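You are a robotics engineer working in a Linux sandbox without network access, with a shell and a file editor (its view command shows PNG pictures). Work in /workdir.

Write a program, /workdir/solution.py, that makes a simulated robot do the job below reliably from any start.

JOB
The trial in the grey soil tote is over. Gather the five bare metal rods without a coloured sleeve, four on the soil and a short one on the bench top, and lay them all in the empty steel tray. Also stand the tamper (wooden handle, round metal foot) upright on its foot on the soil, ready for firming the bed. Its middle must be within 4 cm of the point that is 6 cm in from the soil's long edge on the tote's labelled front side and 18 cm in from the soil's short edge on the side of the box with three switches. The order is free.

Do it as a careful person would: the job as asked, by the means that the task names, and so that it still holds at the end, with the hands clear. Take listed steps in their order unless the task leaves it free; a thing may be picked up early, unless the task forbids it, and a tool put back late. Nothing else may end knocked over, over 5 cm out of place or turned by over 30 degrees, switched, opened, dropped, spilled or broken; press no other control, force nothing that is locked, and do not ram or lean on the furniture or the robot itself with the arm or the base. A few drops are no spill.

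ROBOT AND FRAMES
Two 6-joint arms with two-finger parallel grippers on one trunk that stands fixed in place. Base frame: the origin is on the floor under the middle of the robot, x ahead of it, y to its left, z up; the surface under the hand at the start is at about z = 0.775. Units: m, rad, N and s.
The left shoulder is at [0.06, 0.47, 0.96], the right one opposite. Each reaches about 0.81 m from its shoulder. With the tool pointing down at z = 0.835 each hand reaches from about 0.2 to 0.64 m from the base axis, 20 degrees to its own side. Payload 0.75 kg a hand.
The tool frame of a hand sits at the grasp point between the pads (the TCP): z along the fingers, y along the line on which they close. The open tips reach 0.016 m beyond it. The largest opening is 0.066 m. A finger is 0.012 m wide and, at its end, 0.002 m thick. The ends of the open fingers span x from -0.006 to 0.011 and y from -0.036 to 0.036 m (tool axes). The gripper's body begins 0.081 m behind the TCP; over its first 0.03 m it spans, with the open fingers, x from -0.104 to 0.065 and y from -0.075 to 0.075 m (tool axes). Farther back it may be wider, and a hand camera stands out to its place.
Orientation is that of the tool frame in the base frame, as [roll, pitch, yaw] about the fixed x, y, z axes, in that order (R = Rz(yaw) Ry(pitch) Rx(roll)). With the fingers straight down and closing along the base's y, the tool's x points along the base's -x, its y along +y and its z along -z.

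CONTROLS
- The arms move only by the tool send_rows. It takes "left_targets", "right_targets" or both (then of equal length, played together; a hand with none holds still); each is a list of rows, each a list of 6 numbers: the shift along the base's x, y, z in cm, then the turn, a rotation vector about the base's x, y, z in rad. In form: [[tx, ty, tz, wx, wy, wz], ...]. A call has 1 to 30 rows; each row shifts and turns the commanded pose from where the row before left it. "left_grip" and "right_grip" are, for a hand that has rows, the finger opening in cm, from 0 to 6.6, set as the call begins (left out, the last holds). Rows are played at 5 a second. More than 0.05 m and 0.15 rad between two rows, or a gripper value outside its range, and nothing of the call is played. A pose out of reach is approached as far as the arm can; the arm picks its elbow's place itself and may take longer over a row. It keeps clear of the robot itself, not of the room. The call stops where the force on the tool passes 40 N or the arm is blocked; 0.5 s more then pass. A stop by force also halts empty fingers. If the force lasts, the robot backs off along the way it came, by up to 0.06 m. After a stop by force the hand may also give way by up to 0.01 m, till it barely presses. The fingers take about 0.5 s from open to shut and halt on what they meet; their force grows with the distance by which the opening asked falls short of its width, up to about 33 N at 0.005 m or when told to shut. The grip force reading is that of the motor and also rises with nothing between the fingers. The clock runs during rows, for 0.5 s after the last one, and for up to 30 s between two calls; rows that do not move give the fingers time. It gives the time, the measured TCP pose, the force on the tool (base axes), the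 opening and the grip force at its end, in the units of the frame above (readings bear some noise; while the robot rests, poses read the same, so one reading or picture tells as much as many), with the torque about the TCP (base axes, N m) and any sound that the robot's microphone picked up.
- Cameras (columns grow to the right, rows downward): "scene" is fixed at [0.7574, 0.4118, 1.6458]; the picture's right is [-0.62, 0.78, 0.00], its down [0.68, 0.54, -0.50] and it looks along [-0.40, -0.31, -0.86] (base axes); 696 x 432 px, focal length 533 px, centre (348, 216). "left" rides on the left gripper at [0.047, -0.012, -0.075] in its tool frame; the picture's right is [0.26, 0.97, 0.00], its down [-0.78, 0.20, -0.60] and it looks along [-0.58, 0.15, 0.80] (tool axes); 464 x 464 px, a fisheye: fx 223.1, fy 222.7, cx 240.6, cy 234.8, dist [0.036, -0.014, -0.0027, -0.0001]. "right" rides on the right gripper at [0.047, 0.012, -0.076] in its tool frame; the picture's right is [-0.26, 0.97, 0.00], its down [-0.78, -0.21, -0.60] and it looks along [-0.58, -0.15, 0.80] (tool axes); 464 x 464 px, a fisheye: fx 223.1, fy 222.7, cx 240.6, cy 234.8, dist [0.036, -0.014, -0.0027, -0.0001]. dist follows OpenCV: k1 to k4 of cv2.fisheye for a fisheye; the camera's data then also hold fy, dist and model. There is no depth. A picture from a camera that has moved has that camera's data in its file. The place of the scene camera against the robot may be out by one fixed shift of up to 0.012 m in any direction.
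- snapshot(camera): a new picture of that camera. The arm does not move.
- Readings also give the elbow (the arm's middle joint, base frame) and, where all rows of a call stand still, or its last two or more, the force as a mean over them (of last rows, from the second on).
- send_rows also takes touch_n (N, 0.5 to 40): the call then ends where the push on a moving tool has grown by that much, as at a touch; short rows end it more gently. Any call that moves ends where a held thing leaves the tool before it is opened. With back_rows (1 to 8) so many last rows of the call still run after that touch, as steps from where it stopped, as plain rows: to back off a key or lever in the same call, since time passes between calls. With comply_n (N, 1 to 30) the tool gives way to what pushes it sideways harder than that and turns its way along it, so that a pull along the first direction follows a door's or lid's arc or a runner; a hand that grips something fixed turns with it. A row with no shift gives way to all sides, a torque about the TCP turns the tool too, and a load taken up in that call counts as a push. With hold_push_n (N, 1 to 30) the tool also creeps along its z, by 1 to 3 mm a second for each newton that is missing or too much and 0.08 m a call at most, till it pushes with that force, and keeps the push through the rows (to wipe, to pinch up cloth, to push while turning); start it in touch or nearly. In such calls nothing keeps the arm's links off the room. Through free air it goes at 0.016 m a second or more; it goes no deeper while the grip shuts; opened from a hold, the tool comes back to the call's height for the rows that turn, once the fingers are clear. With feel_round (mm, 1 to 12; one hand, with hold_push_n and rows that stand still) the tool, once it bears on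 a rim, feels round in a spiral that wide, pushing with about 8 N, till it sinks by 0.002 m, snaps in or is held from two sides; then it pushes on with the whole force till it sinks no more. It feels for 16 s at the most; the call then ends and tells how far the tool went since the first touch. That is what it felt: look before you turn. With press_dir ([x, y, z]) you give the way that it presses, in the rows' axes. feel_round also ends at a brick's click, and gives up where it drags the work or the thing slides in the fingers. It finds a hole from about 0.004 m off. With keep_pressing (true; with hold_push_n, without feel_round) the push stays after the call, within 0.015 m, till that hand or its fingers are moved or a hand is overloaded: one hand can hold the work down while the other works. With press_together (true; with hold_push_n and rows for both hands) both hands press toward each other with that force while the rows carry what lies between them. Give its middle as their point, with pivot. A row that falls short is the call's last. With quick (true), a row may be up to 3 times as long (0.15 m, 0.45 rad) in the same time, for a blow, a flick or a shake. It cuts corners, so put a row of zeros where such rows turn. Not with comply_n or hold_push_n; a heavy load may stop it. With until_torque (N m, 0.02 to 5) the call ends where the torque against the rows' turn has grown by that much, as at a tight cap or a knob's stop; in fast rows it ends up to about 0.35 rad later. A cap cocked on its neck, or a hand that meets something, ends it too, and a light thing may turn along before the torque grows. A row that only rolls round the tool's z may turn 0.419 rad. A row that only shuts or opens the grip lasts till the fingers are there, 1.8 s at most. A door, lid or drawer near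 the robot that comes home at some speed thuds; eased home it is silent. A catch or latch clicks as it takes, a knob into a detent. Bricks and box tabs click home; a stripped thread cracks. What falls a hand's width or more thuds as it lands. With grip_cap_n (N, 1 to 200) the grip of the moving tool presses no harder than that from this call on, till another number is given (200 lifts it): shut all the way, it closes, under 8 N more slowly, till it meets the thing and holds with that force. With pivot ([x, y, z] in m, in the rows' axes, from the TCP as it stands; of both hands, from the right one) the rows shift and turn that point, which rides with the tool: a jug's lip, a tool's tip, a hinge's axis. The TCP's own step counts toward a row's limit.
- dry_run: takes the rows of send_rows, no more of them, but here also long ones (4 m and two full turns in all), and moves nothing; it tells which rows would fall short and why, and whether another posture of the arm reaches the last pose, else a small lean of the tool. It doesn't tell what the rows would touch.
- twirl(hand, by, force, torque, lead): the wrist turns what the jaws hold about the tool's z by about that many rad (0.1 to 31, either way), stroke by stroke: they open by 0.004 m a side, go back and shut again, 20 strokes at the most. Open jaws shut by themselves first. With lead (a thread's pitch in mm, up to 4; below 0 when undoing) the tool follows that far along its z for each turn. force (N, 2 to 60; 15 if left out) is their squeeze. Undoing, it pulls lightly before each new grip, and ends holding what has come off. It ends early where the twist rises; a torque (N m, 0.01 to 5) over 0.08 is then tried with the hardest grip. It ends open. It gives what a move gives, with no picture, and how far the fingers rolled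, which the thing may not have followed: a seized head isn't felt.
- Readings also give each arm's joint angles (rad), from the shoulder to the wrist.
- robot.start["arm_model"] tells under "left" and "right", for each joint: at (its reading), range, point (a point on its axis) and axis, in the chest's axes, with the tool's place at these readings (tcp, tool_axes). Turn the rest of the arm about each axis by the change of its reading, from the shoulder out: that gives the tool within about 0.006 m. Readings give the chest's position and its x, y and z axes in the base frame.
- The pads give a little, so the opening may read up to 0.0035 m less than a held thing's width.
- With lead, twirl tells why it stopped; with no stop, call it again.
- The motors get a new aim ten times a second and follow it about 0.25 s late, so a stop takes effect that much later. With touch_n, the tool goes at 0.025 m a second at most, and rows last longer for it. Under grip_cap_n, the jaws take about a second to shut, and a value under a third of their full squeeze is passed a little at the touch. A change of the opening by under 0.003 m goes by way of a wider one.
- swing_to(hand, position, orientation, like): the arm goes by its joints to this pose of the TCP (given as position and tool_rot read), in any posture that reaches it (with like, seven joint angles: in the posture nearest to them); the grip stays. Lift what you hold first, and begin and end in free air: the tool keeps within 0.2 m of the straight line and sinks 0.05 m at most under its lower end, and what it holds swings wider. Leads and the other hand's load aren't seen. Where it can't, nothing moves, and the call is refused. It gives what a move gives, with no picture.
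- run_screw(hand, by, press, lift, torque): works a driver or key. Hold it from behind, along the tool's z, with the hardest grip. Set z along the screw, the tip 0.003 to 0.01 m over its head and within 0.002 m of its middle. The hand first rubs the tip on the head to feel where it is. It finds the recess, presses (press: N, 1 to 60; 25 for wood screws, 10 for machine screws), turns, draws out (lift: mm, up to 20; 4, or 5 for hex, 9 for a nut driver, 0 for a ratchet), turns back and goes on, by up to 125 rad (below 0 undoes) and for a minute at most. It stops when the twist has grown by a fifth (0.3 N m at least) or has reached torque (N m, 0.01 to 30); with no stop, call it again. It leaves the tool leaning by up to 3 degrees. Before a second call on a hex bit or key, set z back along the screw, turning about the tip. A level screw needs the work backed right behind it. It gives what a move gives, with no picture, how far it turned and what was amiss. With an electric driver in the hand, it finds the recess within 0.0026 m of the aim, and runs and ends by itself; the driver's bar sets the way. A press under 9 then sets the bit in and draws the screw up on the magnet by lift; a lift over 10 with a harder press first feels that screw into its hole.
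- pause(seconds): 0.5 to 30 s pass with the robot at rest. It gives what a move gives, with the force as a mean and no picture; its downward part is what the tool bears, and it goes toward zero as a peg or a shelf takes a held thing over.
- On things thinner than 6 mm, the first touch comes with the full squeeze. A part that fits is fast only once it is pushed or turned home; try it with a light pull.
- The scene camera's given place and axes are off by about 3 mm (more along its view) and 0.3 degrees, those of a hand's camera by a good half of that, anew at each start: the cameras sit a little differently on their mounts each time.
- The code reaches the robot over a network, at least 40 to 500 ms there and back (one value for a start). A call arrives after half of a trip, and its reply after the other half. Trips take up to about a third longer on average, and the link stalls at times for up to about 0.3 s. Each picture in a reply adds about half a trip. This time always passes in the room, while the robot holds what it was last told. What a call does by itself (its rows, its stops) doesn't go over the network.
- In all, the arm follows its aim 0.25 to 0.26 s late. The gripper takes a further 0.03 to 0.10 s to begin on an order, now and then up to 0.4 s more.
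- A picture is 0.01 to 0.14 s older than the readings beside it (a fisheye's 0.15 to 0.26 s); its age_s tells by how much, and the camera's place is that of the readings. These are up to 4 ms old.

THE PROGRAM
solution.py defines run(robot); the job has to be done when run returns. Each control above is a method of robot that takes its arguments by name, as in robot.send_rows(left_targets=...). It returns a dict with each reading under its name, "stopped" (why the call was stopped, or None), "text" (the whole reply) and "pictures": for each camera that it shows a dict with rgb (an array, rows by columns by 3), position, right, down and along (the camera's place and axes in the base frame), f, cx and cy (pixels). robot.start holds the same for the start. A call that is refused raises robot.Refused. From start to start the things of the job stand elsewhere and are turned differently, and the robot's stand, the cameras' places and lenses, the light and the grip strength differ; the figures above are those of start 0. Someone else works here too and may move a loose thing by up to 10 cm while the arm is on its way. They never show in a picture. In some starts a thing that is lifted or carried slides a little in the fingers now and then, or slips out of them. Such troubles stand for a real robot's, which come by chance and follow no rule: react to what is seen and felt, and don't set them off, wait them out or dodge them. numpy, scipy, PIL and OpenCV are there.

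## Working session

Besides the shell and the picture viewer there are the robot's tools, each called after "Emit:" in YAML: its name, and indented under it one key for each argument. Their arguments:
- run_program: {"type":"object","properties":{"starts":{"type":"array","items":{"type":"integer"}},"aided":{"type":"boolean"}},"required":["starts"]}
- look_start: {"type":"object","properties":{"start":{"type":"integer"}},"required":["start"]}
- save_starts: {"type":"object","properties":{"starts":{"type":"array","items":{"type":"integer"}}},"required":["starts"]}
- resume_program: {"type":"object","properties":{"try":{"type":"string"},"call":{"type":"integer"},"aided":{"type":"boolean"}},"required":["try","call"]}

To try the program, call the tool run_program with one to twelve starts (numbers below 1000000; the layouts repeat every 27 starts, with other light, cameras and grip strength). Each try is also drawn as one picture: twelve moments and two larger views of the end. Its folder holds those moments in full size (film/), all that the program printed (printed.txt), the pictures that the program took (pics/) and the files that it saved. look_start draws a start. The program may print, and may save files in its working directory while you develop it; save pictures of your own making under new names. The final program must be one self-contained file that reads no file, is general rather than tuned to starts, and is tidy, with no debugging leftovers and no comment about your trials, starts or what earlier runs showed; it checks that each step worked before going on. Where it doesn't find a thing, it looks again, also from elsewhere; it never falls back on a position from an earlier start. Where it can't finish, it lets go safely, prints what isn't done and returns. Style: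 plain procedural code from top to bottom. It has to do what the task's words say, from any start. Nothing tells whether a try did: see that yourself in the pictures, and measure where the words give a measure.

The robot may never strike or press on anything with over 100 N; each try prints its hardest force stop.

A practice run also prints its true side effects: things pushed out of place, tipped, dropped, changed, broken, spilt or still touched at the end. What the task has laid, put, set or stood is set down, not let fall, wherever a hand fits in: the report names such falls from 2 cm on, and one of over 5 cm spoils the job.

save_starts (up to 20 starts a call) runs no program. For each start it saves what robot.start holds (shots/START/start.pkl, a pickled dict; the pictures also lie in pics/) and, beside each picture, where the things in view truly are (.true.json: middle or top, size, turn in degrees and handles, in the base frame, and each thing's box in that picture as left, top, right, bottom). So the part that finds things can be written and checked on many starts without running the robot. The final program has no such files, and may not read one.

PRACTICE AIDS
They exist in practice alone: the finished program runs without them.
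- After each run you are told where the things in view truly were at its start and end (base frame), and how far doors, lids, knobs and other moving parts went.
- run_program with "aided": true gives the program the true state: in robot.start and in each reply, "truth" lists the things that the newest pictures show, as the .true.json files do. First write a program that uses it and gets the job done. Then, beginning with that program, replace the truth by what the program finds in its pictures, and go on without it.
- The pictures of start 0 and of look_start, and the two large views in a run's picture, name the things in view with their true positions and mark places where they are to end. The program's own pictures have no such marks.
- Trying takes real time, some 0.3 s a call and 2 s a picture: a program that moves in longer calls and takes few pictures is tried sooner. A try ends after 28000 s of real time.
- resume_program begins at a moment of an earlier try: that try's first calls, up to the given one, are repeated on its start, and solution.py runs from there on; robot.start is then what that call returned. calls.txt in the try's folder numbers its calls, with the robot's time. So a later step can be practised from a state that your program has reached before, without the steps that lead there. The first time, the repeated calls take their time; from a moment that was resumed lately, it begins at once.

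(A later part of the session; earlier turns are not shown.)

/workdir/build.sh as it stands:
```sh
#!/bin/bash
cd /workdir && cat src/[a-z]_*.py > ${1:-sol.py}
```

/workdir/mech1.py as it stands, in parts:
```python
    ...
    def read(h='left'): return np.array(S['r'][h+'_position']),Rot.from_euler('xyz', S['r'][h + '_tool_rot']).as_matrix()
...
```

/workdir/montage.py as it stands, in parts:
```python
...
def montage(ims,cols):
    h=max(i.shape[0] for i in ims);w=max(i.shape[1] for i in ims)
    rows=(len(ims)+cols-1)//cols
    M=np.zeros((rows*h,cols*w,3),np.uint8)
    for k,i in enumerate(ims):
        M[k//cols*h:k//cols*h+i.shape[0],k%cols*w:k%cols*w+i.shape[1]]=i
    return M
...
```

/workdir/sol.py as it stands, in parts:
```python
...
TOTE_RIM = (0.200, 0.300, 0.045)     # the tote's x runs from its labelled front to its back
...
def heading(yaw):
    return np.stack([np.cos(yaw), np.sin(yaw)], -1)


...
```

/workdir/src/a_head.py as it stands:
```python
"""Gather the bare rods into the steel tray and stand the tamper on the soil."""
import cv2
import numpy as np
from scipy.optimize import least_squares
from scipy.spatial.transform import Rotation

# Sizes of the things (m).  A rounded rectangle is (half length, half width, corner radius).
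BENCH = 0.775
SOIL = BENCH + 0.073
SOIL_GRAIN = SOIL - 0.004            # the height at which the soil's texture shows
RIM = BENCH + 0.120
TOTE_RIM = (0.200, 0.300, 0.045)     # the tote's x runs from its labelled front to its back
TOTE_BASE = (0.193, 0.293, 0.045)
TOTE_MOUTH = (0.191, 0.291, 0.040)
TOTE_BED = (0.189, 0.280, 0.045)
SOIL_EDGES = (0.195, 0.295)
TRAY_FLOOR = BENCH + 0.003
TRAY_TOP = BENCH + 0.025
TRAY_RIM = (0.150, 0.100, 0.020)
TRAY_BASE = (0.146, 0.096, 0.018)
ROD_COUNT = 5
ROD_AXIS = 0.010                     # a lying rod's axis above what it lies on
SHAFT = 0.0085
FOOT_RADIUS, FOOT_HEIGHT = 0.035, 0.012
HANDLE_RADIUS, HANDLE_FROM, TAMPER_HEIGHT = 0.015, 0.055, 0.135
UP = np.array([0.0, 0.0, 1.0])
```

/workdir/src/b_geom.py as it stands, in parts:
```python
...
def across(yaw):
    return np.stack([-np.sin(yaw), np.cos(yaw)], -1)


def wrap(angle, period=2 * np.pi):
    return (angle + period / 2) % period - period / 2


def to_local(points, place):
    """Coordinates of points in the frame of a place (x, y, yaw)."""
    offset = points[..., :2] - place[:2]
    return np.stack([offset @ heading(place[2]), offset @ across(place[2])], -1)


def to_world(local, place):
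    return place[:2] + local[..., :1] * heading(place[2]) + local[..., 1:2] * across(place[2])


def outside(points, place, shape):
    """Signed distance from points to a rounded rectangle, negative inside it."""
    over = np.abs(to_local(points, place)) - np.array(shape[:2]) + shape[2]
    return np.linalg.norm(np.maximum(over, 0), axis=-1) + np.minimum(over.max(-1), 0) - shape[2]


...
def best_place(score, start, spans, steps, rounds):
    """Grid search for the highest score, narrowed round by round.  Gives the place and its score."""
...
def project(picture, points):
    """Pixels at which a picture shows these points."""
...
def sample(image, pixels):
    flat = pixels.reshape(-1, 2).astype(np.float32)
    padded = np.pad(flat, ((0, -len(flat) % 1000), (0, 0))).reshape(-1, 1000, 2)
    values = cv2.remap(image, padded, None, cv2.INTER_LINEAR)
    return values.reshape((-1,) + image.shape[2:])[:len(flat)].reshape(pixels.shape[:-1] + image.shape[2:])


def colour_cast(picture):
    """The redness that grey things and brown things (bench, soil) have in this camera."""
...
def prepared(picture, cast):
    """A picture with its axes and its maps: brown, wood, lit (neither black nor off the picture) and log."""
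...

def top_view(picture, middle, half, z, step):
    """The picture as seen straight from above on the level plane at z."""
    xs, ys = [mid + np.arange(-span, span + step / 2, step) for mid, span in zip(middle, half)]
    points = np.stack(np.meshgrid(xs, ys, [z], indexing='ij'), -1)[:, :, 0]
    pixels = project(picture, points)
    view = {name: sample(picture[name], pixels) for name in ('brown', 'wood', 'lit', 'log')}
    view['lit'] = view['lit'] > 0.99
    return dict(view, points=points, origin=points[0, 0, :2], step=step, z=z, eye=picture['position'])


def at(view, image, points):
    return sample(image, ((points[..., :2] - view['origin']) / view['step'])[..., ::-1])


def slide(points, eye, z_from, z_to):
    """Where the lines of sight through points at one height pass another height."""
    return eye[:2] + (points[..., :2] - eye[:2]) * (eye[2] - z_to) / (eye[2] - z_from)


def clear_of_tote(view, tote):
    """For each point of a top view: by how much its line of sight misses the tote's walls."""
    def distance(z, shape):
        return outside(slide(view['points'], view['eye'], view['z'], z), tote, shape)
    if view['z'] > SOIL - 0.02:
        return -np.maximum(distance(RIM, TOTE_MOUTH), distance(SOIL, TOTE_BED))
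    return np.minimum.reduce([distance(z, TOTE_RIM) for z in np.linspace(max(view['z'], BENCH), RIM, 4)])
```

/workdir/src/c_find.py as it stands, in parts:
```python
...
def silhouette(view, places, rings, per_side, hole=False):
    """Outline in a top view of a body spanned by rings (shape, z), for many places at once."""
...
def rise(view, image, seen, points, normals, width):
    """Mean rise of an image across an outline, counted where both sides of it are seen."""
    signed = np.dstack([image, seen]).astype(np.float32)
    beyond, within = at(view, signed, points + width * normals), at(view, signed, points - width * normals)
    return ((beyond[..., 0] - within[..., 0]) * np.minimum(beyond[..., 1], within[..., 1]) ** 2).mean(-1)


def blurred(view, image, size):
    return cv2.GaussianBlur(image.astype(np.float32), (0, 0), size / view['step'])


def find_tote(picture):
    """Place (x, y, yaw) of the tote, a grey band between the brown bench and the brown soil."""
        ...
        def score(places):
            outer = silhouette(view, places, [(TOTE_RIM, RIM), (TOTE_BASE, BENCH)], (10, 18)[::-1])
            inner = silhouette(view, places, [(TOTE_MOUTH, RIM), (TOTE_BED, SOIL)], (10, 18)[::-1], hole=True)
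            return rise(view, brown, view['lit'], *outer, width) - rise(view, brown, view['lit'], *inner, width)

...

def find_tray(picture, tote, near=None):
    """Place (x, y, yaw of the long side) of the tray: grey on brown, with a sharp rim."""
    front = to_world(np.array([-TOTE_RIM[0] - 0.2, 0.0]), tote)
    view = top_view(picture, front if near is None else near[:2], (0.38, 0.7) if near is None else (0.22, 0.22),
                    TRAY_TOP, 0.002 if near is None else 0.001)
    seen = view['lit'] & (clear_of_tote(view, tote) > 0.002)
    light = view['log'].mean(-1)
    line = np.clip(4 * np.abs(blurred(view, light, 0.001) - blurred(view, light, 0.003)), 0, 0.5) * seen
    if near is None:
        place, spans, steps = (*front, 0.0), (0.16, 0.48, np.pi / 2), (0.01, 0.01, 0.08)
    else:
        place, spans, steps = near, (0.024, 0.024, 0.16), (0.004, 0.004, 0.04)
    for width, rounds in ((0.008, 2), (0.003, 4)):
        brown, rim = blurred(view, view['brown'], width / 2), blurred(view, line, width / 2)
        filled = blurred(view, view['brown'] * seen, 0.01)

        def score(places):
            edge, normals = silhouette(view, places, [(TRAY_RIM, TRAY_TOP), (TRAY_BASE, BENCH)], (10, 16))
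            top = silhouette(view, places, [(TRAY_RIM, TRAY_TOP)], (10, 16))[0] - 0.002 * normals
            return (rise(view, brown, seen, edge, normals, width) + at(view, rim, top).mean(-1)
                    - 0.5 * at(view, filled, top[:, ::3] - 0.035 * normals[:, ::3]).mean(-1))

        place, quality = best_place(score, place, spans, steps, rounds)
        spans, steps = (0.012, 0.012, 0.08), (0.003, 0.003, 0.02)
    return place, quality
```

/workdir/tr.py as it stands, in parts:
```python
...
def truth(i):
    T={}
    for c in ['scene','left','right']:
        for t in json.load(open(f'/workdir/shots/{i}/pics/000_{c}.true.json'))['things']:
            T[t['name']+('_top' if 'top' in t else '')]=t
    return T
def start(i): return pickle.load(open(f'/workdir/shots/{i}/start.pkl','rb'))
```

```bash
cd /workdir && sed -i 's/^RIM = BENCH + 0.120/RIM = BENCH + 0.122/; s/^TOTE_BASE = .*/TOTE_BASE = (0.193, 0.294, 0.045)/; s/^TOTE_MOUTH = .*/TOTE_MOUTH = (0.192, 0.270, 0.030)/; s/^TOTE_BED = .*/TOTE_BED = (0.191, 0.263, 0.030)/' src/a_head.py && sed -i 's/(10, 18)\[::-1\]/(18, 10)/g' src/c_find.py && python3 - <<'E'
import re
p='/workdir/src/b_geom.py';s=open(p).read()
s=s.replace('''def top_view(picture, middle, half, z, step):''','''def behind_fingers(picture, points):
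    """Which of these points a hand camera's own fingers hide."""
    eye, gap = picture['eye_in_hand'], picture['gap']
    sight = (points - picture['position']) @ picture['hand_axes']
    reach = (0.011 - eye[0]) / np.minimum(sight[..., 0], -1e-6)
    beside, depth = np.abs(eye[1] + reach * sight[..., 1]) - gap / 2, eye[2] + reach * sight[..., 2]
    outer = np.maximum(0.022 - 0.62 * beside, -0.018)
    return (depth < np.minimum(outer, 0.036 + 3 * beside)) & (beside > -0.018) | (depth < -0.07)


def top_view(picture, middle, half, z, step):''')
s=s.replace('''    view['lit'] = view['lit'] > 0.99
''','''    view['lit'] = view['lit'] > 0.99
    if 'hand_axes' in picture:
        sight = picture['position'] - points
        view['lit'] &= ~behind_fingers(picture, points) & (sight[..., 2] > 0.35 * np.linalg.norm(sight, axis=-1))
        view['lit'] &= np.linalg.norm(pixels - [picture['cx'], picture['cy']], axis=-1) < 1.05 * picture['f']
''')
open(p,'w').write(s)
E
cat > src/d_rods.py <<'E'


def disc(size, step):
    count = int(size / step) | 1
    return cv2.getStructuringElement(cv2.MORPH_ELLIPSE, (count, count))


def bar_filter(view, yaw, offset, width):
    """Kernel that averages over a bar 0.07 m long, set sideways by offset."""
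    ticks = np.arange(-round(0.04 / view['step']), round(0.04 / view['step']) + 1) * view['step']
    local = to_local(np.stack(np.meshgrid(ticks, ticks, indexing='ij'), -1), np.array([0, 0, yaw]))
    kernel = np.clip((width / 2 - np.abs(local[..., 1] - offset)) / view['step'] + 0.5, 0, 1)
    kernel *= np.abs(local[..., 0]) < 0.035
    return (kernel / kernel.sum()).astype(np.float32)


def measure_rod(view, metal, seen, place):
    """Trace the rod that passes through a place: middle, direction (head to tip), length.  None if it is no rod."""
    along, sideways = np.arange(-0.16, 0.1601, 0.002), np.arange(-0.024, 0.0241, 0.0005)
    local = np.stack(np.meshgrid(along, sideways, indexing='ij'), -1)
    centre, axis = len(along) // 2, len(sideways) // 2
    for _ in range(3):
        points = to_world(local, place)
        strip, known = at(view, metal, points), at(view, seen.astype(np.float32), points) > 0.9
        on_rod = np.convolve(strip[:, axis - 8:axis + 9].mean(1), np.ones(3) / 3, 'same') > 0.45
        first, last = centre - np.argmin(on_rod[centre::-1]) + 1, centre + np.argmin(on_rod[centre:]) - 1
        if last - first < 20:
            return None
        rows = np.arange(first, last + 1)
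        edges = []
        for half, sure in ((strip[rows, axis::-1], known[rows, axis::-1]), (strip[rows, axis:], known[rows, axis:])):
            index = np.argmax(half < 0.5, axis=1)
            found = (index > 6) & sure[np.arange(len(rows)), np.minimum(index + 2, axis)]
            edges.append(np.where(found, (index - 0.5) * 0.0005, np.nan))
        sight = np.r_[view['eye'][:2] - place[:2], view['eye'][2] - view['z']]
        stretch = np.hypot(1, sight[:2] @ across(place[2]) / sight[2])
        widths, middles = (edges[0] + edges[1]) / stretch, (edges[1] - edges[0]) / 2
        if np.isfinite(middles).sum() < 12:
            middles = np.where(np.isfinite(edges[0]), SHAFT * stretch - edges[0], edges[1] - SHAFT * stretch)
        good = np.isfinite(middles)
        if good.sum() < 12:
            return None
        line = least_squares(lambda k: k[0] + k[1] * along[rows][good] - middles[good], [0, 0],
                             loss='cauchy', f_scale=0.0007).x
        middle = (along[first] + along[last]) / 2
        ends_seen = [known[max(first - 3, 0), axis], known[min(last + 3, len(along) - 1), axis]]
        place = np.r_[to_world(np.array([middle, line[0] + line[1] * middle]), place), place[2] + np.arctan(line[1])]
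    width = np.nanmedian(widths) if np.isfinite(widths).any() else 2 * SHAFT
    bulk = [np.nan_to_num(widths[part], nan=width + 0.003).mean() for part in (slice(5, 17), slice(-17, -5))]
    if bulk[1] > bulk[0]:
        place[2] += np.pi
        ends_seen.reverse()
    return dict(place=place, length=along[last] - along[first], width=width, ends_seen=ends_seen)


def rod_distance(points, rod):
    """Level distance from points to a rod's axis."""
    local = np.abs(to_local(points, rod['place']))
    return np.hypot(np.maximum(local[..., 0] - rod['length'] / 2, 0), local[..., 1])


def find_rods(picture, world, ground, middle, half, step):
    """The bare rods that lie on the soil or on the bench: grey bars on brown."""
    view = top_view(picture, middle, half, ground + ROD_AXIS, step)
    seen = view['lit'] & (clear_of_tote(view, world['tote']) > 0.001)
    if ground == BENCH:
        for z in (BENCH, TRAY_TOP):
            seen &= outside(slide(view['points'], view['eye'], view['z'], z), world['tray'], TRAY_RIM) > 0.003
    if world['tamper'] is not None:
        for centre, radius in tamper_balls(world['tamper']):
            spot = slide(view['points'], view['eye'], view['z'], centre[2])
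            seen &= np.linalg.norm(spot - centre[:2], axis=-1) > radius
    grey = ((view['brown'] < 0.5) & seen).astype(np.uint8)
    seen &= cv2.dilate(cv2.morphologyEx(grey, cv2.MORPH_OPEN, disc(0.065, step)), disc(0.008, step)) == 0
    metal = (np.clip(1.5 - 2 * view['brown'], 0, 1) * seen).astype(np.float32)
    yaws = np.arange(0, np.pi, np.pi / 30)
    ridges = np.array([cv2.filter2D(metal, -1, bar_filter(view, yaw, 0, 0.012) - bar_filter(view, yaw, 0.016, 0.005) / 2
                                    - bar_filter(view, yaw, -0.016, 0.005) / 2, borderType=cv2.BORDER_CONSTANT)
                       for yaw in yaws])
    strength, rods = ridges.max(0), []
    for _ in range(14):
        peak = np.unravel_index(np.argmax(strength), strength.shape)
        if strength[peak] < 0.42:
            break
        place = np.r_[view['points'][peak][:2], yaws[np.argmax(ridges[:, peak[0], peak[1]])]]
        rod = measure_rod(view, metal, seen, place)
        if rod is not None:
            shortest = 0.085 if all(rod['ends_seen']) else 0.05
            fresh = all(rod_distance(rod['place'], other) > 0.01 for other in rods)
            if shortest < rod['length'] < 0.17 and 0.012 < rod['width'] < 0.028 and fresh:
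                rods.append(dict(rod, ground=ground, strength=strength[peak]))
            strength[rod_distance(view['points'], rod) < 0.014] = 0
        strength[rod_distance(view['points'], dict(place=place, length=0.05)) < 0.012] = 0
    return rods


def tamper_balls(tamper):
    """The tamper as a chain of balls (centre, radius)."""
    foot, axis = tamper['foot'], tamper['axis']
    side = np.cross(axis, [1, 0, 0] if axis[2] > 0.7 else UP)
    side /= np.linalg.norm(side)
    ring = [np.cos(a) * side + np.sin(a) * np.cross(axis, side) for a in np.arange(0, 2 * np.pi, np.pi / 6)]
    balls = [(foot + 0.006 * axis + 0.027 * spoke, 0.011) for spoke in ring] + [(foot + 0.006 * axis, 0.02)]
    balls += [(foot + height * axis, 0.009) for height in np.arange(0.02, HANDLE_FROM, 0.01)]
    return balls + [(foot + height * axis, HANDLE_RADIUS + 0.001) for height in np.arange(HANDLE_FROM + 0.01, 0.126, 0.01)]


def find_standing_tamper(picture, ground, middle, half):
    """A grey disc on the ground with a wooden handle over it.  Gives the tamper and how well it fits."""
    view = top_view(picture, middle, np.array(half) + 0.06, ground + FOOT_HEIGHT, 0.002)
    foot, handle = (FOOT_RADIUS,) * 3, np.linspace(HANDLE_FROM + 0.008, TAMPER_HEIGHT - 0.01, 7)
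    brown, wood = blurred(view, view['brown'], 0.0015), cv2.GaussianBlur(picture['wood'], (0, 0), 1)

    def score(spots):
        places = np.c_[spots, np.zeros(len(spots))]
        edge = silhouette(view, places, [(foot, ground + FOOT_HEIGHT), (foot, ground)], (0, 0))
        sight = spots - view['eye'][:2]
        side = np.c_[across(np.arctan2(sight[:, 1], sight[:, 0])), np.zeros(len(spots))][:, None]
        axis = np.c_[spots, np.full(len(spots), ground)][:, None] + handle[:, None] * UP
        woods = [sample(wood, project(picture, axis + offset * side)).mean(-1) for offset in (-0.007, 0.007, -0.022, 0.022)]
        fit = (woods[0] + woods[1] - woods[2] - woods[3]) / 2
        disc_fit = rise(view, brown, view['lit'], *edge, 0.004)
        return (disc_fit + fit) / 2 + np.minimum(disc_fit, fit)

    spot, quality = best_place(score, middle, half, (0.004, 0.004), 4)
    return dict(foot=np.r_[spot, ground], axis=UP, ground=ground), quality / 2
E
./build.sh; cat > t_scene.py <<'E'
from sol import *;from tr import *;import time,sys,os
np.set_printoptions(suppress=True,linewidth=200,precision=1)
E=[]
for i in range(int(sys.argv[1]),int(sys.argv[2])):
    s=start(i);T=truth(i);p=T['near soil patch_top']['top'];c=s['pictures']['scene']
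    t0=time.time();cast=colour_cast(c);c=prepared(c,cast)
    tote,q=find_tote(c)
    tray,q2=find_tray(c,tote);t=T['steel tray'];t1=time.time()
    front=to_world(np.array([-0.4,0]),tote)
    tam,q3=find_standing_tamper(c,BENCH,front,(0.17,0.5))
    w=dict(tote=tote,tray=tray,tamper=tam)
    rods=find_rods(c,w,SOIL,tote[:2],(0.21,0.3),0.0015)+find_rods(c,w,BENCH,front,(0.21,0.42),0.0015)
    o=''
    for r in rods:
        n=min((k for k in T if 'metal rod' in k),key=lambda k:np.linalg.norm(T[k]['centre'][:2]-r['place'][:2]));t=T[n]
        o+=' %s(%d %d %d° L%d w%d %.2f)'%(n[:2],*((r['place'][:2]-t['centre'][:2])*1000),wrap(np.degrees(r['place'][2])-t['yaw']-90,360),(r['length']-t['size'][2])*1000,r['width']*1000,r['strength'])
    print(i,'tote',(tote[:2]-p[:2]-[0.135,-0.115])*1000,'tam',(tam['foot'][:2]-T['soil tamper']['centre'][:2])*1000,'%.2f'%q3,len(rods),o if len(rods)!=5 or i%4==0 else '',flush=True)
E
python3 t_scene.py 0 20 > o1 & python3 t_scene.py 20 40 > o2; wait; cat o1 o2
```

```text
0 tote [ 2.5 -1. ] tam [-5.  -8.5] 0.75 9  lo(0 -1 0° L6 w15 0.99) bo(0 -1 0° L4 w14 0.99) to(0 0 2° L4 w13 0.99) th(0 0 0° L3 w12 0.92) bo(40 -260 3° L-79 w17 0.80) sh(-2 -4 0° L0 w14 0.99) sh(-187 -203 90° L4 w17 0.60) sh(-213 -208 119° L10 w15 0.53) sh(-188 80 90° L-61 w17 0.53)
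1 tote [3.3 6. ] tam [-9.2  6.5] 0.57 4  sh(-204 -175 -66° L-29 w21 0.70) to(-415 95 87° L-55 w17 0.53) to(-415 231 85° L-51 w17 0.53) to(-456 94 127° L-27 w17 0.44)
2 tote [-11.5  14.2] tam [-22.    9.8] 0.66 4  lo(-11 11 0° L-1 w14 1.00) to(-11 11 0° L2 w13 0.99) bo(-11 10 0° L-1 w13 0.97) sh(-20 9 0° L0 w12 0.95)
3 tote [-9.2 -0. ] tam [-20.7   1. ] 0.66 5 
4 tote [-0.5 11.8] tam [-7.5  5.8] 0.74 8  lo(-1 7 0° L2 w14 1.00) to(-3 9 0° L4 w13 0.99) bo(-2 8 0° L0 w13 0.99) th(-3 10 -1° L7 w12 0.93) to(37 97 -17° L-77 w17 0.80) sh(-6 6 0° L2 w13 0.96) sh(-209 -53 134° L-25 w17 0.68) sh(-217 343 -62° L28 w18 0.50)
5 tote [-1.3  4.3] tam [-9.7  5.7] 0.74 8  lo(-3 4 0° L2 w14 0.99) to(-3 4 -1° L4 w12 0.99) bo(-3 5 0° L2 w12 0.97) sh(-8 4 0° L0 w12 0.95) to(-489 204 86° L-7 w17 0.82) sh(-212 -75 133° L-39 w17 0.60) to(-418 182 86° L36 w17 0.59) sh(-193 65 90° L-53 w17 0.54)
6 tote [-2.5 -3. ] tam [-8.  1.] 0.67 6  lo(-3 0 0° L2 w14 1.00) bo(-4 0 0° L0 w12 0.99) to(-4 -2 0° L0 w12 0.99) th(-3 1 -2° L0 w12 0.95) sh(-6 0 0° L0 w12 0.97) sh(-194 -81 88° L-55 w17 0.57)
7 tote [ 7. -0.] tam [-1.5  4.5] 0.66 4  lo(4 1 0° L-1 w12 0.98) sh(0 2 0° L0 w12 0.93) sh(-227 -23 15° L-51 w17 0.70) sh(-182 -113 -81° L-55 w27 0.55)
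8 tote [-0.5 -9.2] tam [ -9.  -21.2] 0.58 4  bo(-2 -5 -1° L0 w12 0.99) lo(-3 -8 0° L2 w13 0.99) to(-491 193 86° L-17 w17 0.83) sh(-262 -226 88° L-31 w17 0.79)
9 tote [-2.  11.2] tam [-5.5  4.2] 0.61 5 
10 tote [4.7 4.3] tam [-1.3  5.3] 0.69 4  lo(2 4 0° L2 w13 0.98) sh(0 5 0° L0 w12 0.92) to(-482 183 87° L34 w17 0.90) sh(-218 -237 -5° L-27 w17 0.45)
11 tote [ -5.8 -18.2] tam [-15.7 -24.8] 0.60 5 
12 tote [-8.7  7.3] tam [-14.7   0.3] 0.69 3  sh(-15 1 0° L0 w12 0.95) sh(-198 -172 90° L-41 w17 0.58) sh(-230 -162 143° L-9 w21 0.48)
13 tote [-3.5 -5.5] tam [-13.5 -16. ] 0.65 10  bo(-5 -4 0° L2 w14 1.00) lo(-4 -6 0° L2 w13 0.99) to(-7 -3 4° L4 w12 0.98) sh(-10 -12 1° L2 w12 0.96) sh(-196 141 89° L-37 w17 0.61) to(-425 177 87° L20 w17 0.58) sh(-202 336 88° L-15 w17 0.55) sh(-227 346 25° L-25 w17 0.49) sh(-196 -240 90° L-61 w17 0.49) to(-455 243 179° L-49 w13 0.45)
14 tote [3.2 4.3] tam [-1.8  9.7] 0.60 6  lo(2 7 1° L2 w13 0.99) bo(2 7 0° L0 w12 0.99) sh(1 7 0° L0 w13 0.97) to(-472 141 -80° L-29 w16 0.85) sh(-184 364 90° L16 w17 0.56) sh(-185 163 90° L32 w17 0.56)
15 tote [-1.3 -0.8] tam [-8.7 -0.3] 0.74 6  lo(-4 -1 0° L2 w13 0.98) sh(-6 -1 0° L0 w13 0.96) sh(-189 88 89° L40 w17 0.56) sh(-256 -49 84° L-37 w17 0.54) sh(-234 -50 121° L-27 w17 0.52) sh(-219 75 122° L34 w17 0.47)
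16 tote [1.  1.3] tam [-5.5 -3.3] 0.55 7  sh(-241 120 86° L-33 w14 0.91) sh(-249 -125 90° L-37 w17 0.80) sh(-252 -215 79° L-27 w15 0.77) to(-477 235 67° L-75 w17 0.74) sh(-184 194 17° L-7 w17 0.69) sh(-94 141 84° L-61 w17 0.68) sh(-188 -193 90° L12 w15 0.67)
17 tote [-1.3 -2.2] tam [ -4.8 -10.2] 0.65 6  lo(-2 -5 0° L2 w14 0.98) bo(-1 -4 0° L0 w13 0.98) to(-2 -4 2° L0 w12 0.97) to(156 92 171° L36 w17 0.75) sh(-243 249 89° L12 w17 0.70) sh(-192 -136 89° L-55 w17 0.61)
18 tote [-0.5 -1.7] tam [-12.5  -9.7] 0.57 5 
19 tote [-5.  -3.7] tam [-11.  -12.7] 0.62 5 
20 tote [-9.2  0.7] tam [-18.7   0.2] 0.56 4  lo(-12 1 0° L-1 w12 0.94) sh(-17 0 0° L0 w12 0.93) sh(-207 -27 89° L-3 w17 0.56) sh(-231 -36 124° L0 w20 0.46)
21 tote [-2.  -2.2] tam [-7.  -2.8] 0.59 6  lo(-3 -2 0° L-1 w14 0.99) to(-1 -2 0° L2 w13 0.98) bo(-3 -1 -1° L0 w13 0.98) sh(-11 -2 0° L0 w12 0.94) sh(-250 294 113° L-33 w17 0.54) to(-479 103 74° L-11 w16 0.52)
22 tote [3.2 4.3] tam [-2.2  6.3] 0.73 5 
23 tote [ 7.7 -9. ] tam [ 3.8 -4. ] 0.69 4  lo(6 -6 0° L2 w12 0.99) to(-469 173 -99° L-71 w18 0.84) sh(-242 299 82° L6 w17 0.83) sh(-241 67 85° L20 w17 0.80)
24 tote [2.8 4.5] tam [-4.7 -9. ] 0.56 4  bo(0 4 -1° L0 w14 1.00) to(0 4 3° L4 w13 0.99) lo(0 1 0° L0 w14 0.99) bo(229 -125 -85° L-39 w12 0.74)
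25 tote [9.3 8. ] tam [1.3 5. ] 0.65 5 
26 tote [ 4.7 -7.7] tam [ -3.7 -17.2] 0.57 12  bo(3 -3 -1° L0 w13 1.00) to(1 -2 3° L4 w13 0.99) lo(2 -5 -1° L0 w14 0.99) bo(234 -125 -87° L-1 w12 0.68) sh(-246 -5 86° L18 w17 0.81) sh(-249 135 -97° L14 w13 0.66) sh(-182 153 89° L-51 w17 0.63) sh(-252 -192 77° L-37 w17 0.61) sh(-182 -9 90° L2 w17 0.55) sh(-251 281 108° L-9 w17 0.55) sh(-182 -217 90° L-15 w17 0.54) sh(-199 271 85° L32 w23 0.50)
27 tote [7. 2.] tam [0.5 2.5] 0.70 5 
28 tote [0.2 8.2] tam [-4.7  8.2] 0.74 7  lo(-1 7 0° L6 w16 1.00) to(-1 7 0° L4 w14 1.00) bo(-2 8 0° L4 w14 0.99) th(-1 9 -1° L3 w13 0.96) to(39 94 -14° L-77 w17 0.76) sh(-3 8 0° L0 w12 0.95) sh(-195 -130 93° L14 w17 0.84)
29 tote [5.  7.5] tam [-3.  8.] 0.66 3  lo(2 6 0° L-1 w14 0.98) to(4 7 0° L0 w12 0.97) bo(3 7 0° L-1 w12 0.96)
30 tote [  9.5 -15.8] tam [  3.5 -19.7] 0.70 6  to(5 -12 2° L4 w13 0.99) lo(6 -14 0° L2 w13 0.98) bo(6 -13 0° L4 w13 0.98) th(6 -12 0° L0 w12 0.92) bo(46 -271 -176° L-81 w17 0.78) sh(6 -16 0° L0 w13 0.98)
31 tote [ 1.  -4.7] tam [ -7.  -10.3] 0.55 5 
32 tote [ -2.8 -10. ] tam [-10.2 -17. ] 0.67 11  bo(-4 -8 0° L0 w14 0.99) lo(-3 -8 0° L6 w14 0.98) to(-5 -7 2° L2 w13 0.98) sh(-7 -12 0° L0 w12 0.96) to(-488 173 86° L22 w17 0.83) sh(-258 -196 84° L34 w17 0.81) sh(-255 32 89° L-11 w17 0.74) sh(-231 -158 50° L2 w17 0.63) sh(-194 108 97° L28 w22 0.59) sh(-195 -228 90° L-31 w17 0.50) sh(-226 86 32° L-13 w17 0.45)
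33 tote [5. 6.] tam [-0.5  2. ] 0.69 6  to(2 0 -1° L4 w14 1.00) bo(2 1 0° L4 w15 1.00) lo(3 1 1° L6 w17 0.98) th(3 3 -1° L3 w13 0.97) sh(1 0 0° L0 w12 0.98) sh(-191 -165 86° L-15 w17 0.69)
34 tote [ 2.5 12.7] tam [-5.  10.3] 0.76 8  to(0 11 -1° L0 w13 1.00) bo(0 12 0° L4 w14 1.00) lo(1 11 0° L6 w15 1.00) th(2 13 -1° L3 w12 0.97) sh(-2 10 0° L0 w12 0.96) to(-485 208 86° L0 w17 0.88) sh(-250 284 100° L-23 w17 0.73) sh(-206 -128 125° L-33 w17 0.56)
35 tote [ 1.  -8.5] tam [-10.  -20.5] 0.57 6  bo(0 -3 0° L0 w13 0.98) lo(-1 -5 0° L2 w14 0.98) bo(225 -126 -82° L-47 w13 0.68) sh(-206 193 110° L-1 w12 0.57) sh(-190 -214 89° L-7 w17 0.55) sh(-187 174 90° L-49 w17 0.54)
36 tote [ 2.5 -4.5] tam [ -4.5 -11.5] 0.72 7  to(0 -5 1° L4 w13 0.99) lo(0 -5 0° L2 w15 0.99) bo(0 -5 0° L0 w14 0.98) th(-1 -4 0° L3 w12 0.92) sh(-4 -7 1° L0 w13 0.97) to(-414 191 87° L-67 w27 0.54) to(-447 200 132° L-9 w17 0.49)
37 tote [ -0.5 -26.5] tam [-11.  -41.5] 0.62 6  to(-3 -22 4° L4 w12 0.99) bo(0 4 3° L12 w13 0.96) bo(-3 -25 -2° L2 w13 0.95) sh(-9 -30 0° L4 w12 0.96) to(-488 151 87° L40 w17 0.84) sh(-260 -139 83° L-13 w17 0.57)
38 tote [-5.  8.] tam [-12.    4.5] 0.64 5 
39 tote [4. 2.] tam [-0.5  5.5] 0.57 4  bo(2 7 0° L2 w12 0.95) lo(4 5 2° L2 w15 0.93) sh(-187 -15 90° L-41 w17 0.74) sh(-250 350 113° L-59 w17 0.68)
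```

```bash
cd /workdir && python3 - <<'E'
p='/workdir/src/c_find.py';s=open(p).read()
s=s.replace('''def find_tray(picture, tote, near=None):''','''def find_bench_edge(picture, tote):
    """A place on the bench's front edge, with its x pointing across the bench."""
    front = to_world(np.array([-TOTE_RIM[0] - 0.35, 0.0]), tote)
    view = top_view(picture, front, (0.3, 0.7), BENCH, 0.003)
    brown, along = blurred(view, view['brown'], 0.003), np.linspace(-0.6, 0.6, 80)[:, None]

    def score(lines):
        normals = heading(lines[:, 1])[:, None]
        return rise(view, brown, view['lit'], front + lines[:, :1, None] * normals + along * across(lines[:, 1])[:, None],
                    normals, 0.008)

    (offset, yaw), _ = best_place(score, (0, tote[2]), (0.2, 0.1), (0.004, 0.01), 2)
    return np.r_[front + offset * heading(yaw), yaw]


def find_tray(picture, tote, near=None):''')
open(p,'w').write(s)
p='/workdir/src/d_rods.py';s=open(p).read()
s=s.replace('''    if ground == BENCH:
''','''    if ground == BENCH:
        seen &= to_local(slide(view['points'], view['eye'], view['z'], BENCH), world['edge'])[..., 0] > 0.004
''').replace("0.012 < rod['width']","0.008 < rod['width']")
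open(p,'w').write(s)
s=open('/workdir/t_scene.py').read()
s=s.replace("w=dict(tote=tote,","w=dict(edge=find_bench_edge(c,tote),tote=tote,").replace("if len(rods)!=5 or i%4==0 else ''","if len(rods)!=5 else min(r['strength'] for r in rods),'%.3f'%(w['edge'][0]-tote[0])")
s=s.replace("o+=' %s(","if len(rods)<5 or r['strength']<0.9:o+=' %s(")
open('/workdir/t_scene.py','w').write(s)
E
./build.sh; python3 t_scene.py 0 20 > o1 & python3 t_scene.py 20 40 > o2; wait; cat o1 o2 | cut -d']' -f3-
python3 - <<'E'
from sol import *;from tr import *;from montage import montage
ims=[]
for i in [11,12,9,24]:
    s=start(i);T=truth(i);c=s['pictures']['scene'];c=prepared(c,colour_cast(c));t=np.array(T['soil tamper']['centre'])
    d=t-c['position'];side=np.r_[across(np.arctan2(d[1],d[0])),0]
    Z,S=np.meshgrid(np.arange(0.93,0.73,-0.0004),np.arange(-0.06,0.06,0.0004),indexing='ij')
    P=np.r_[t[:2],0]+S[...,None]*side+Z[...,None]*UP
    o=sample(c['rgb'],project(c,P))[...,::-1].copy()
    for z in np.arange(0.775,0.92,0.02): v=int((0.93-z)/0.0004);cv2.line(o,(0,v),(30,v),(0,255,0));cv2.putText(o,'%d'%round((z-0.775)*1000),(32,v),0,0.4,(0,255,0))
    ims.append(o)
cv2.imwrite('v/a.png',montage(ims,4))
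E
```

```text
 0.75 6  bo(40 -260 3° L-79 w17 0.80) -0.534
 0.57 5 0.81319124 -0.536
 0.66 5 0.8638241 -0.532
 0.66 7  to(30 87 -15° L-71 w17 0.79) to(205 91 -6° L-77 w17 0.73) -0.532
 0.74 6  to(37 97 -17° L-77 w17 0.80) -0.534
 0.74 5 0.92146724 -0.534
 0.67 5 0.95354897 -0.534
 0.66 5 0.90166426 -0.530
 0.58 5 0.9485791 -0.534
 0.61 5 0.9042808 -0.532
 0.69 5 0.87635696 -0.532
 0.60 5 0.868815 -0.532
 0.69 5 0.8419242 -0.534
 0.65 5 0.93810123 -0.538
 0.60 7  to(-366 161 82° L-9 w18 0.56) to(-377 220 145° L-75 w17 0.52) -0.530
 0.74 5 0.86497253 -0.532
 0.55 7  lo(-1 0 0° L2 w11 0.89) th(-1 0 0° L0 w9 0.79) sh(-131 116 11° L-23 w17 0.52) sh(-94 140 84° L-59 w17 0.43) -0.532
 0.65 6  to(156 92 171° L36 w17 0.75) -0.532
 0.57 4  to(-2 -2 2° L0 w13 0.99) lo(-2 -2 0° L-1 w14 0.99) bo(-2 -2 0° L0 w14 0.98) th(-4 -1 0° L3 w12 0.90) -0.534
 0.62 5 0.9097586 -0.530
 0.56 5 0.7562152 -0.534
 0.59 5 0.88859916 -0.532
 0.73 6  th(0 7 0° L3 w11 0.89) to(40 93 -15° L-75 w17 0.72) -0.530
 0.69 6  to(-369 205 81° L-29 w18 0.54) -0.532
 0.56 6  bo(229 -125 -85° L-39 w12 0.74) -0.530
 0.65 5 0.7912505 -0.536
 0.57 6  th(1 -5 1° L0 w10 0.88) bo(234 -125 -87° L-1 w12 0.68) -0.532
 0.70 5 0.8588471 -0.532
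 0.74 6  to(39 94 -14° L-77 w17 0.76) -0.534
 0.66 5 0.8657282 -0.530
 0.70 6  bo(46 -271 -176° L-81 w17 0.78) -0.532
 0.55 5 0.88320094 -0.528
 0.67 5 0.9123085 -0.536
 0.69 6  bo(230 -153 -87° L-37 w8 0.66) -0.536
 0.76 5 0.9647286 -0.534
 0.57 6  bo(225 -126 -82° L-47 w13 0.68) -0.534
 0.72 6  bo(231 -138 -87° L-81 w10 0.52) -0.534
 0.62 5 0.94573396 -0.538
 0.64 5 0.9141164 -0.530
 0.57 5 0.86811674 -0.534
```

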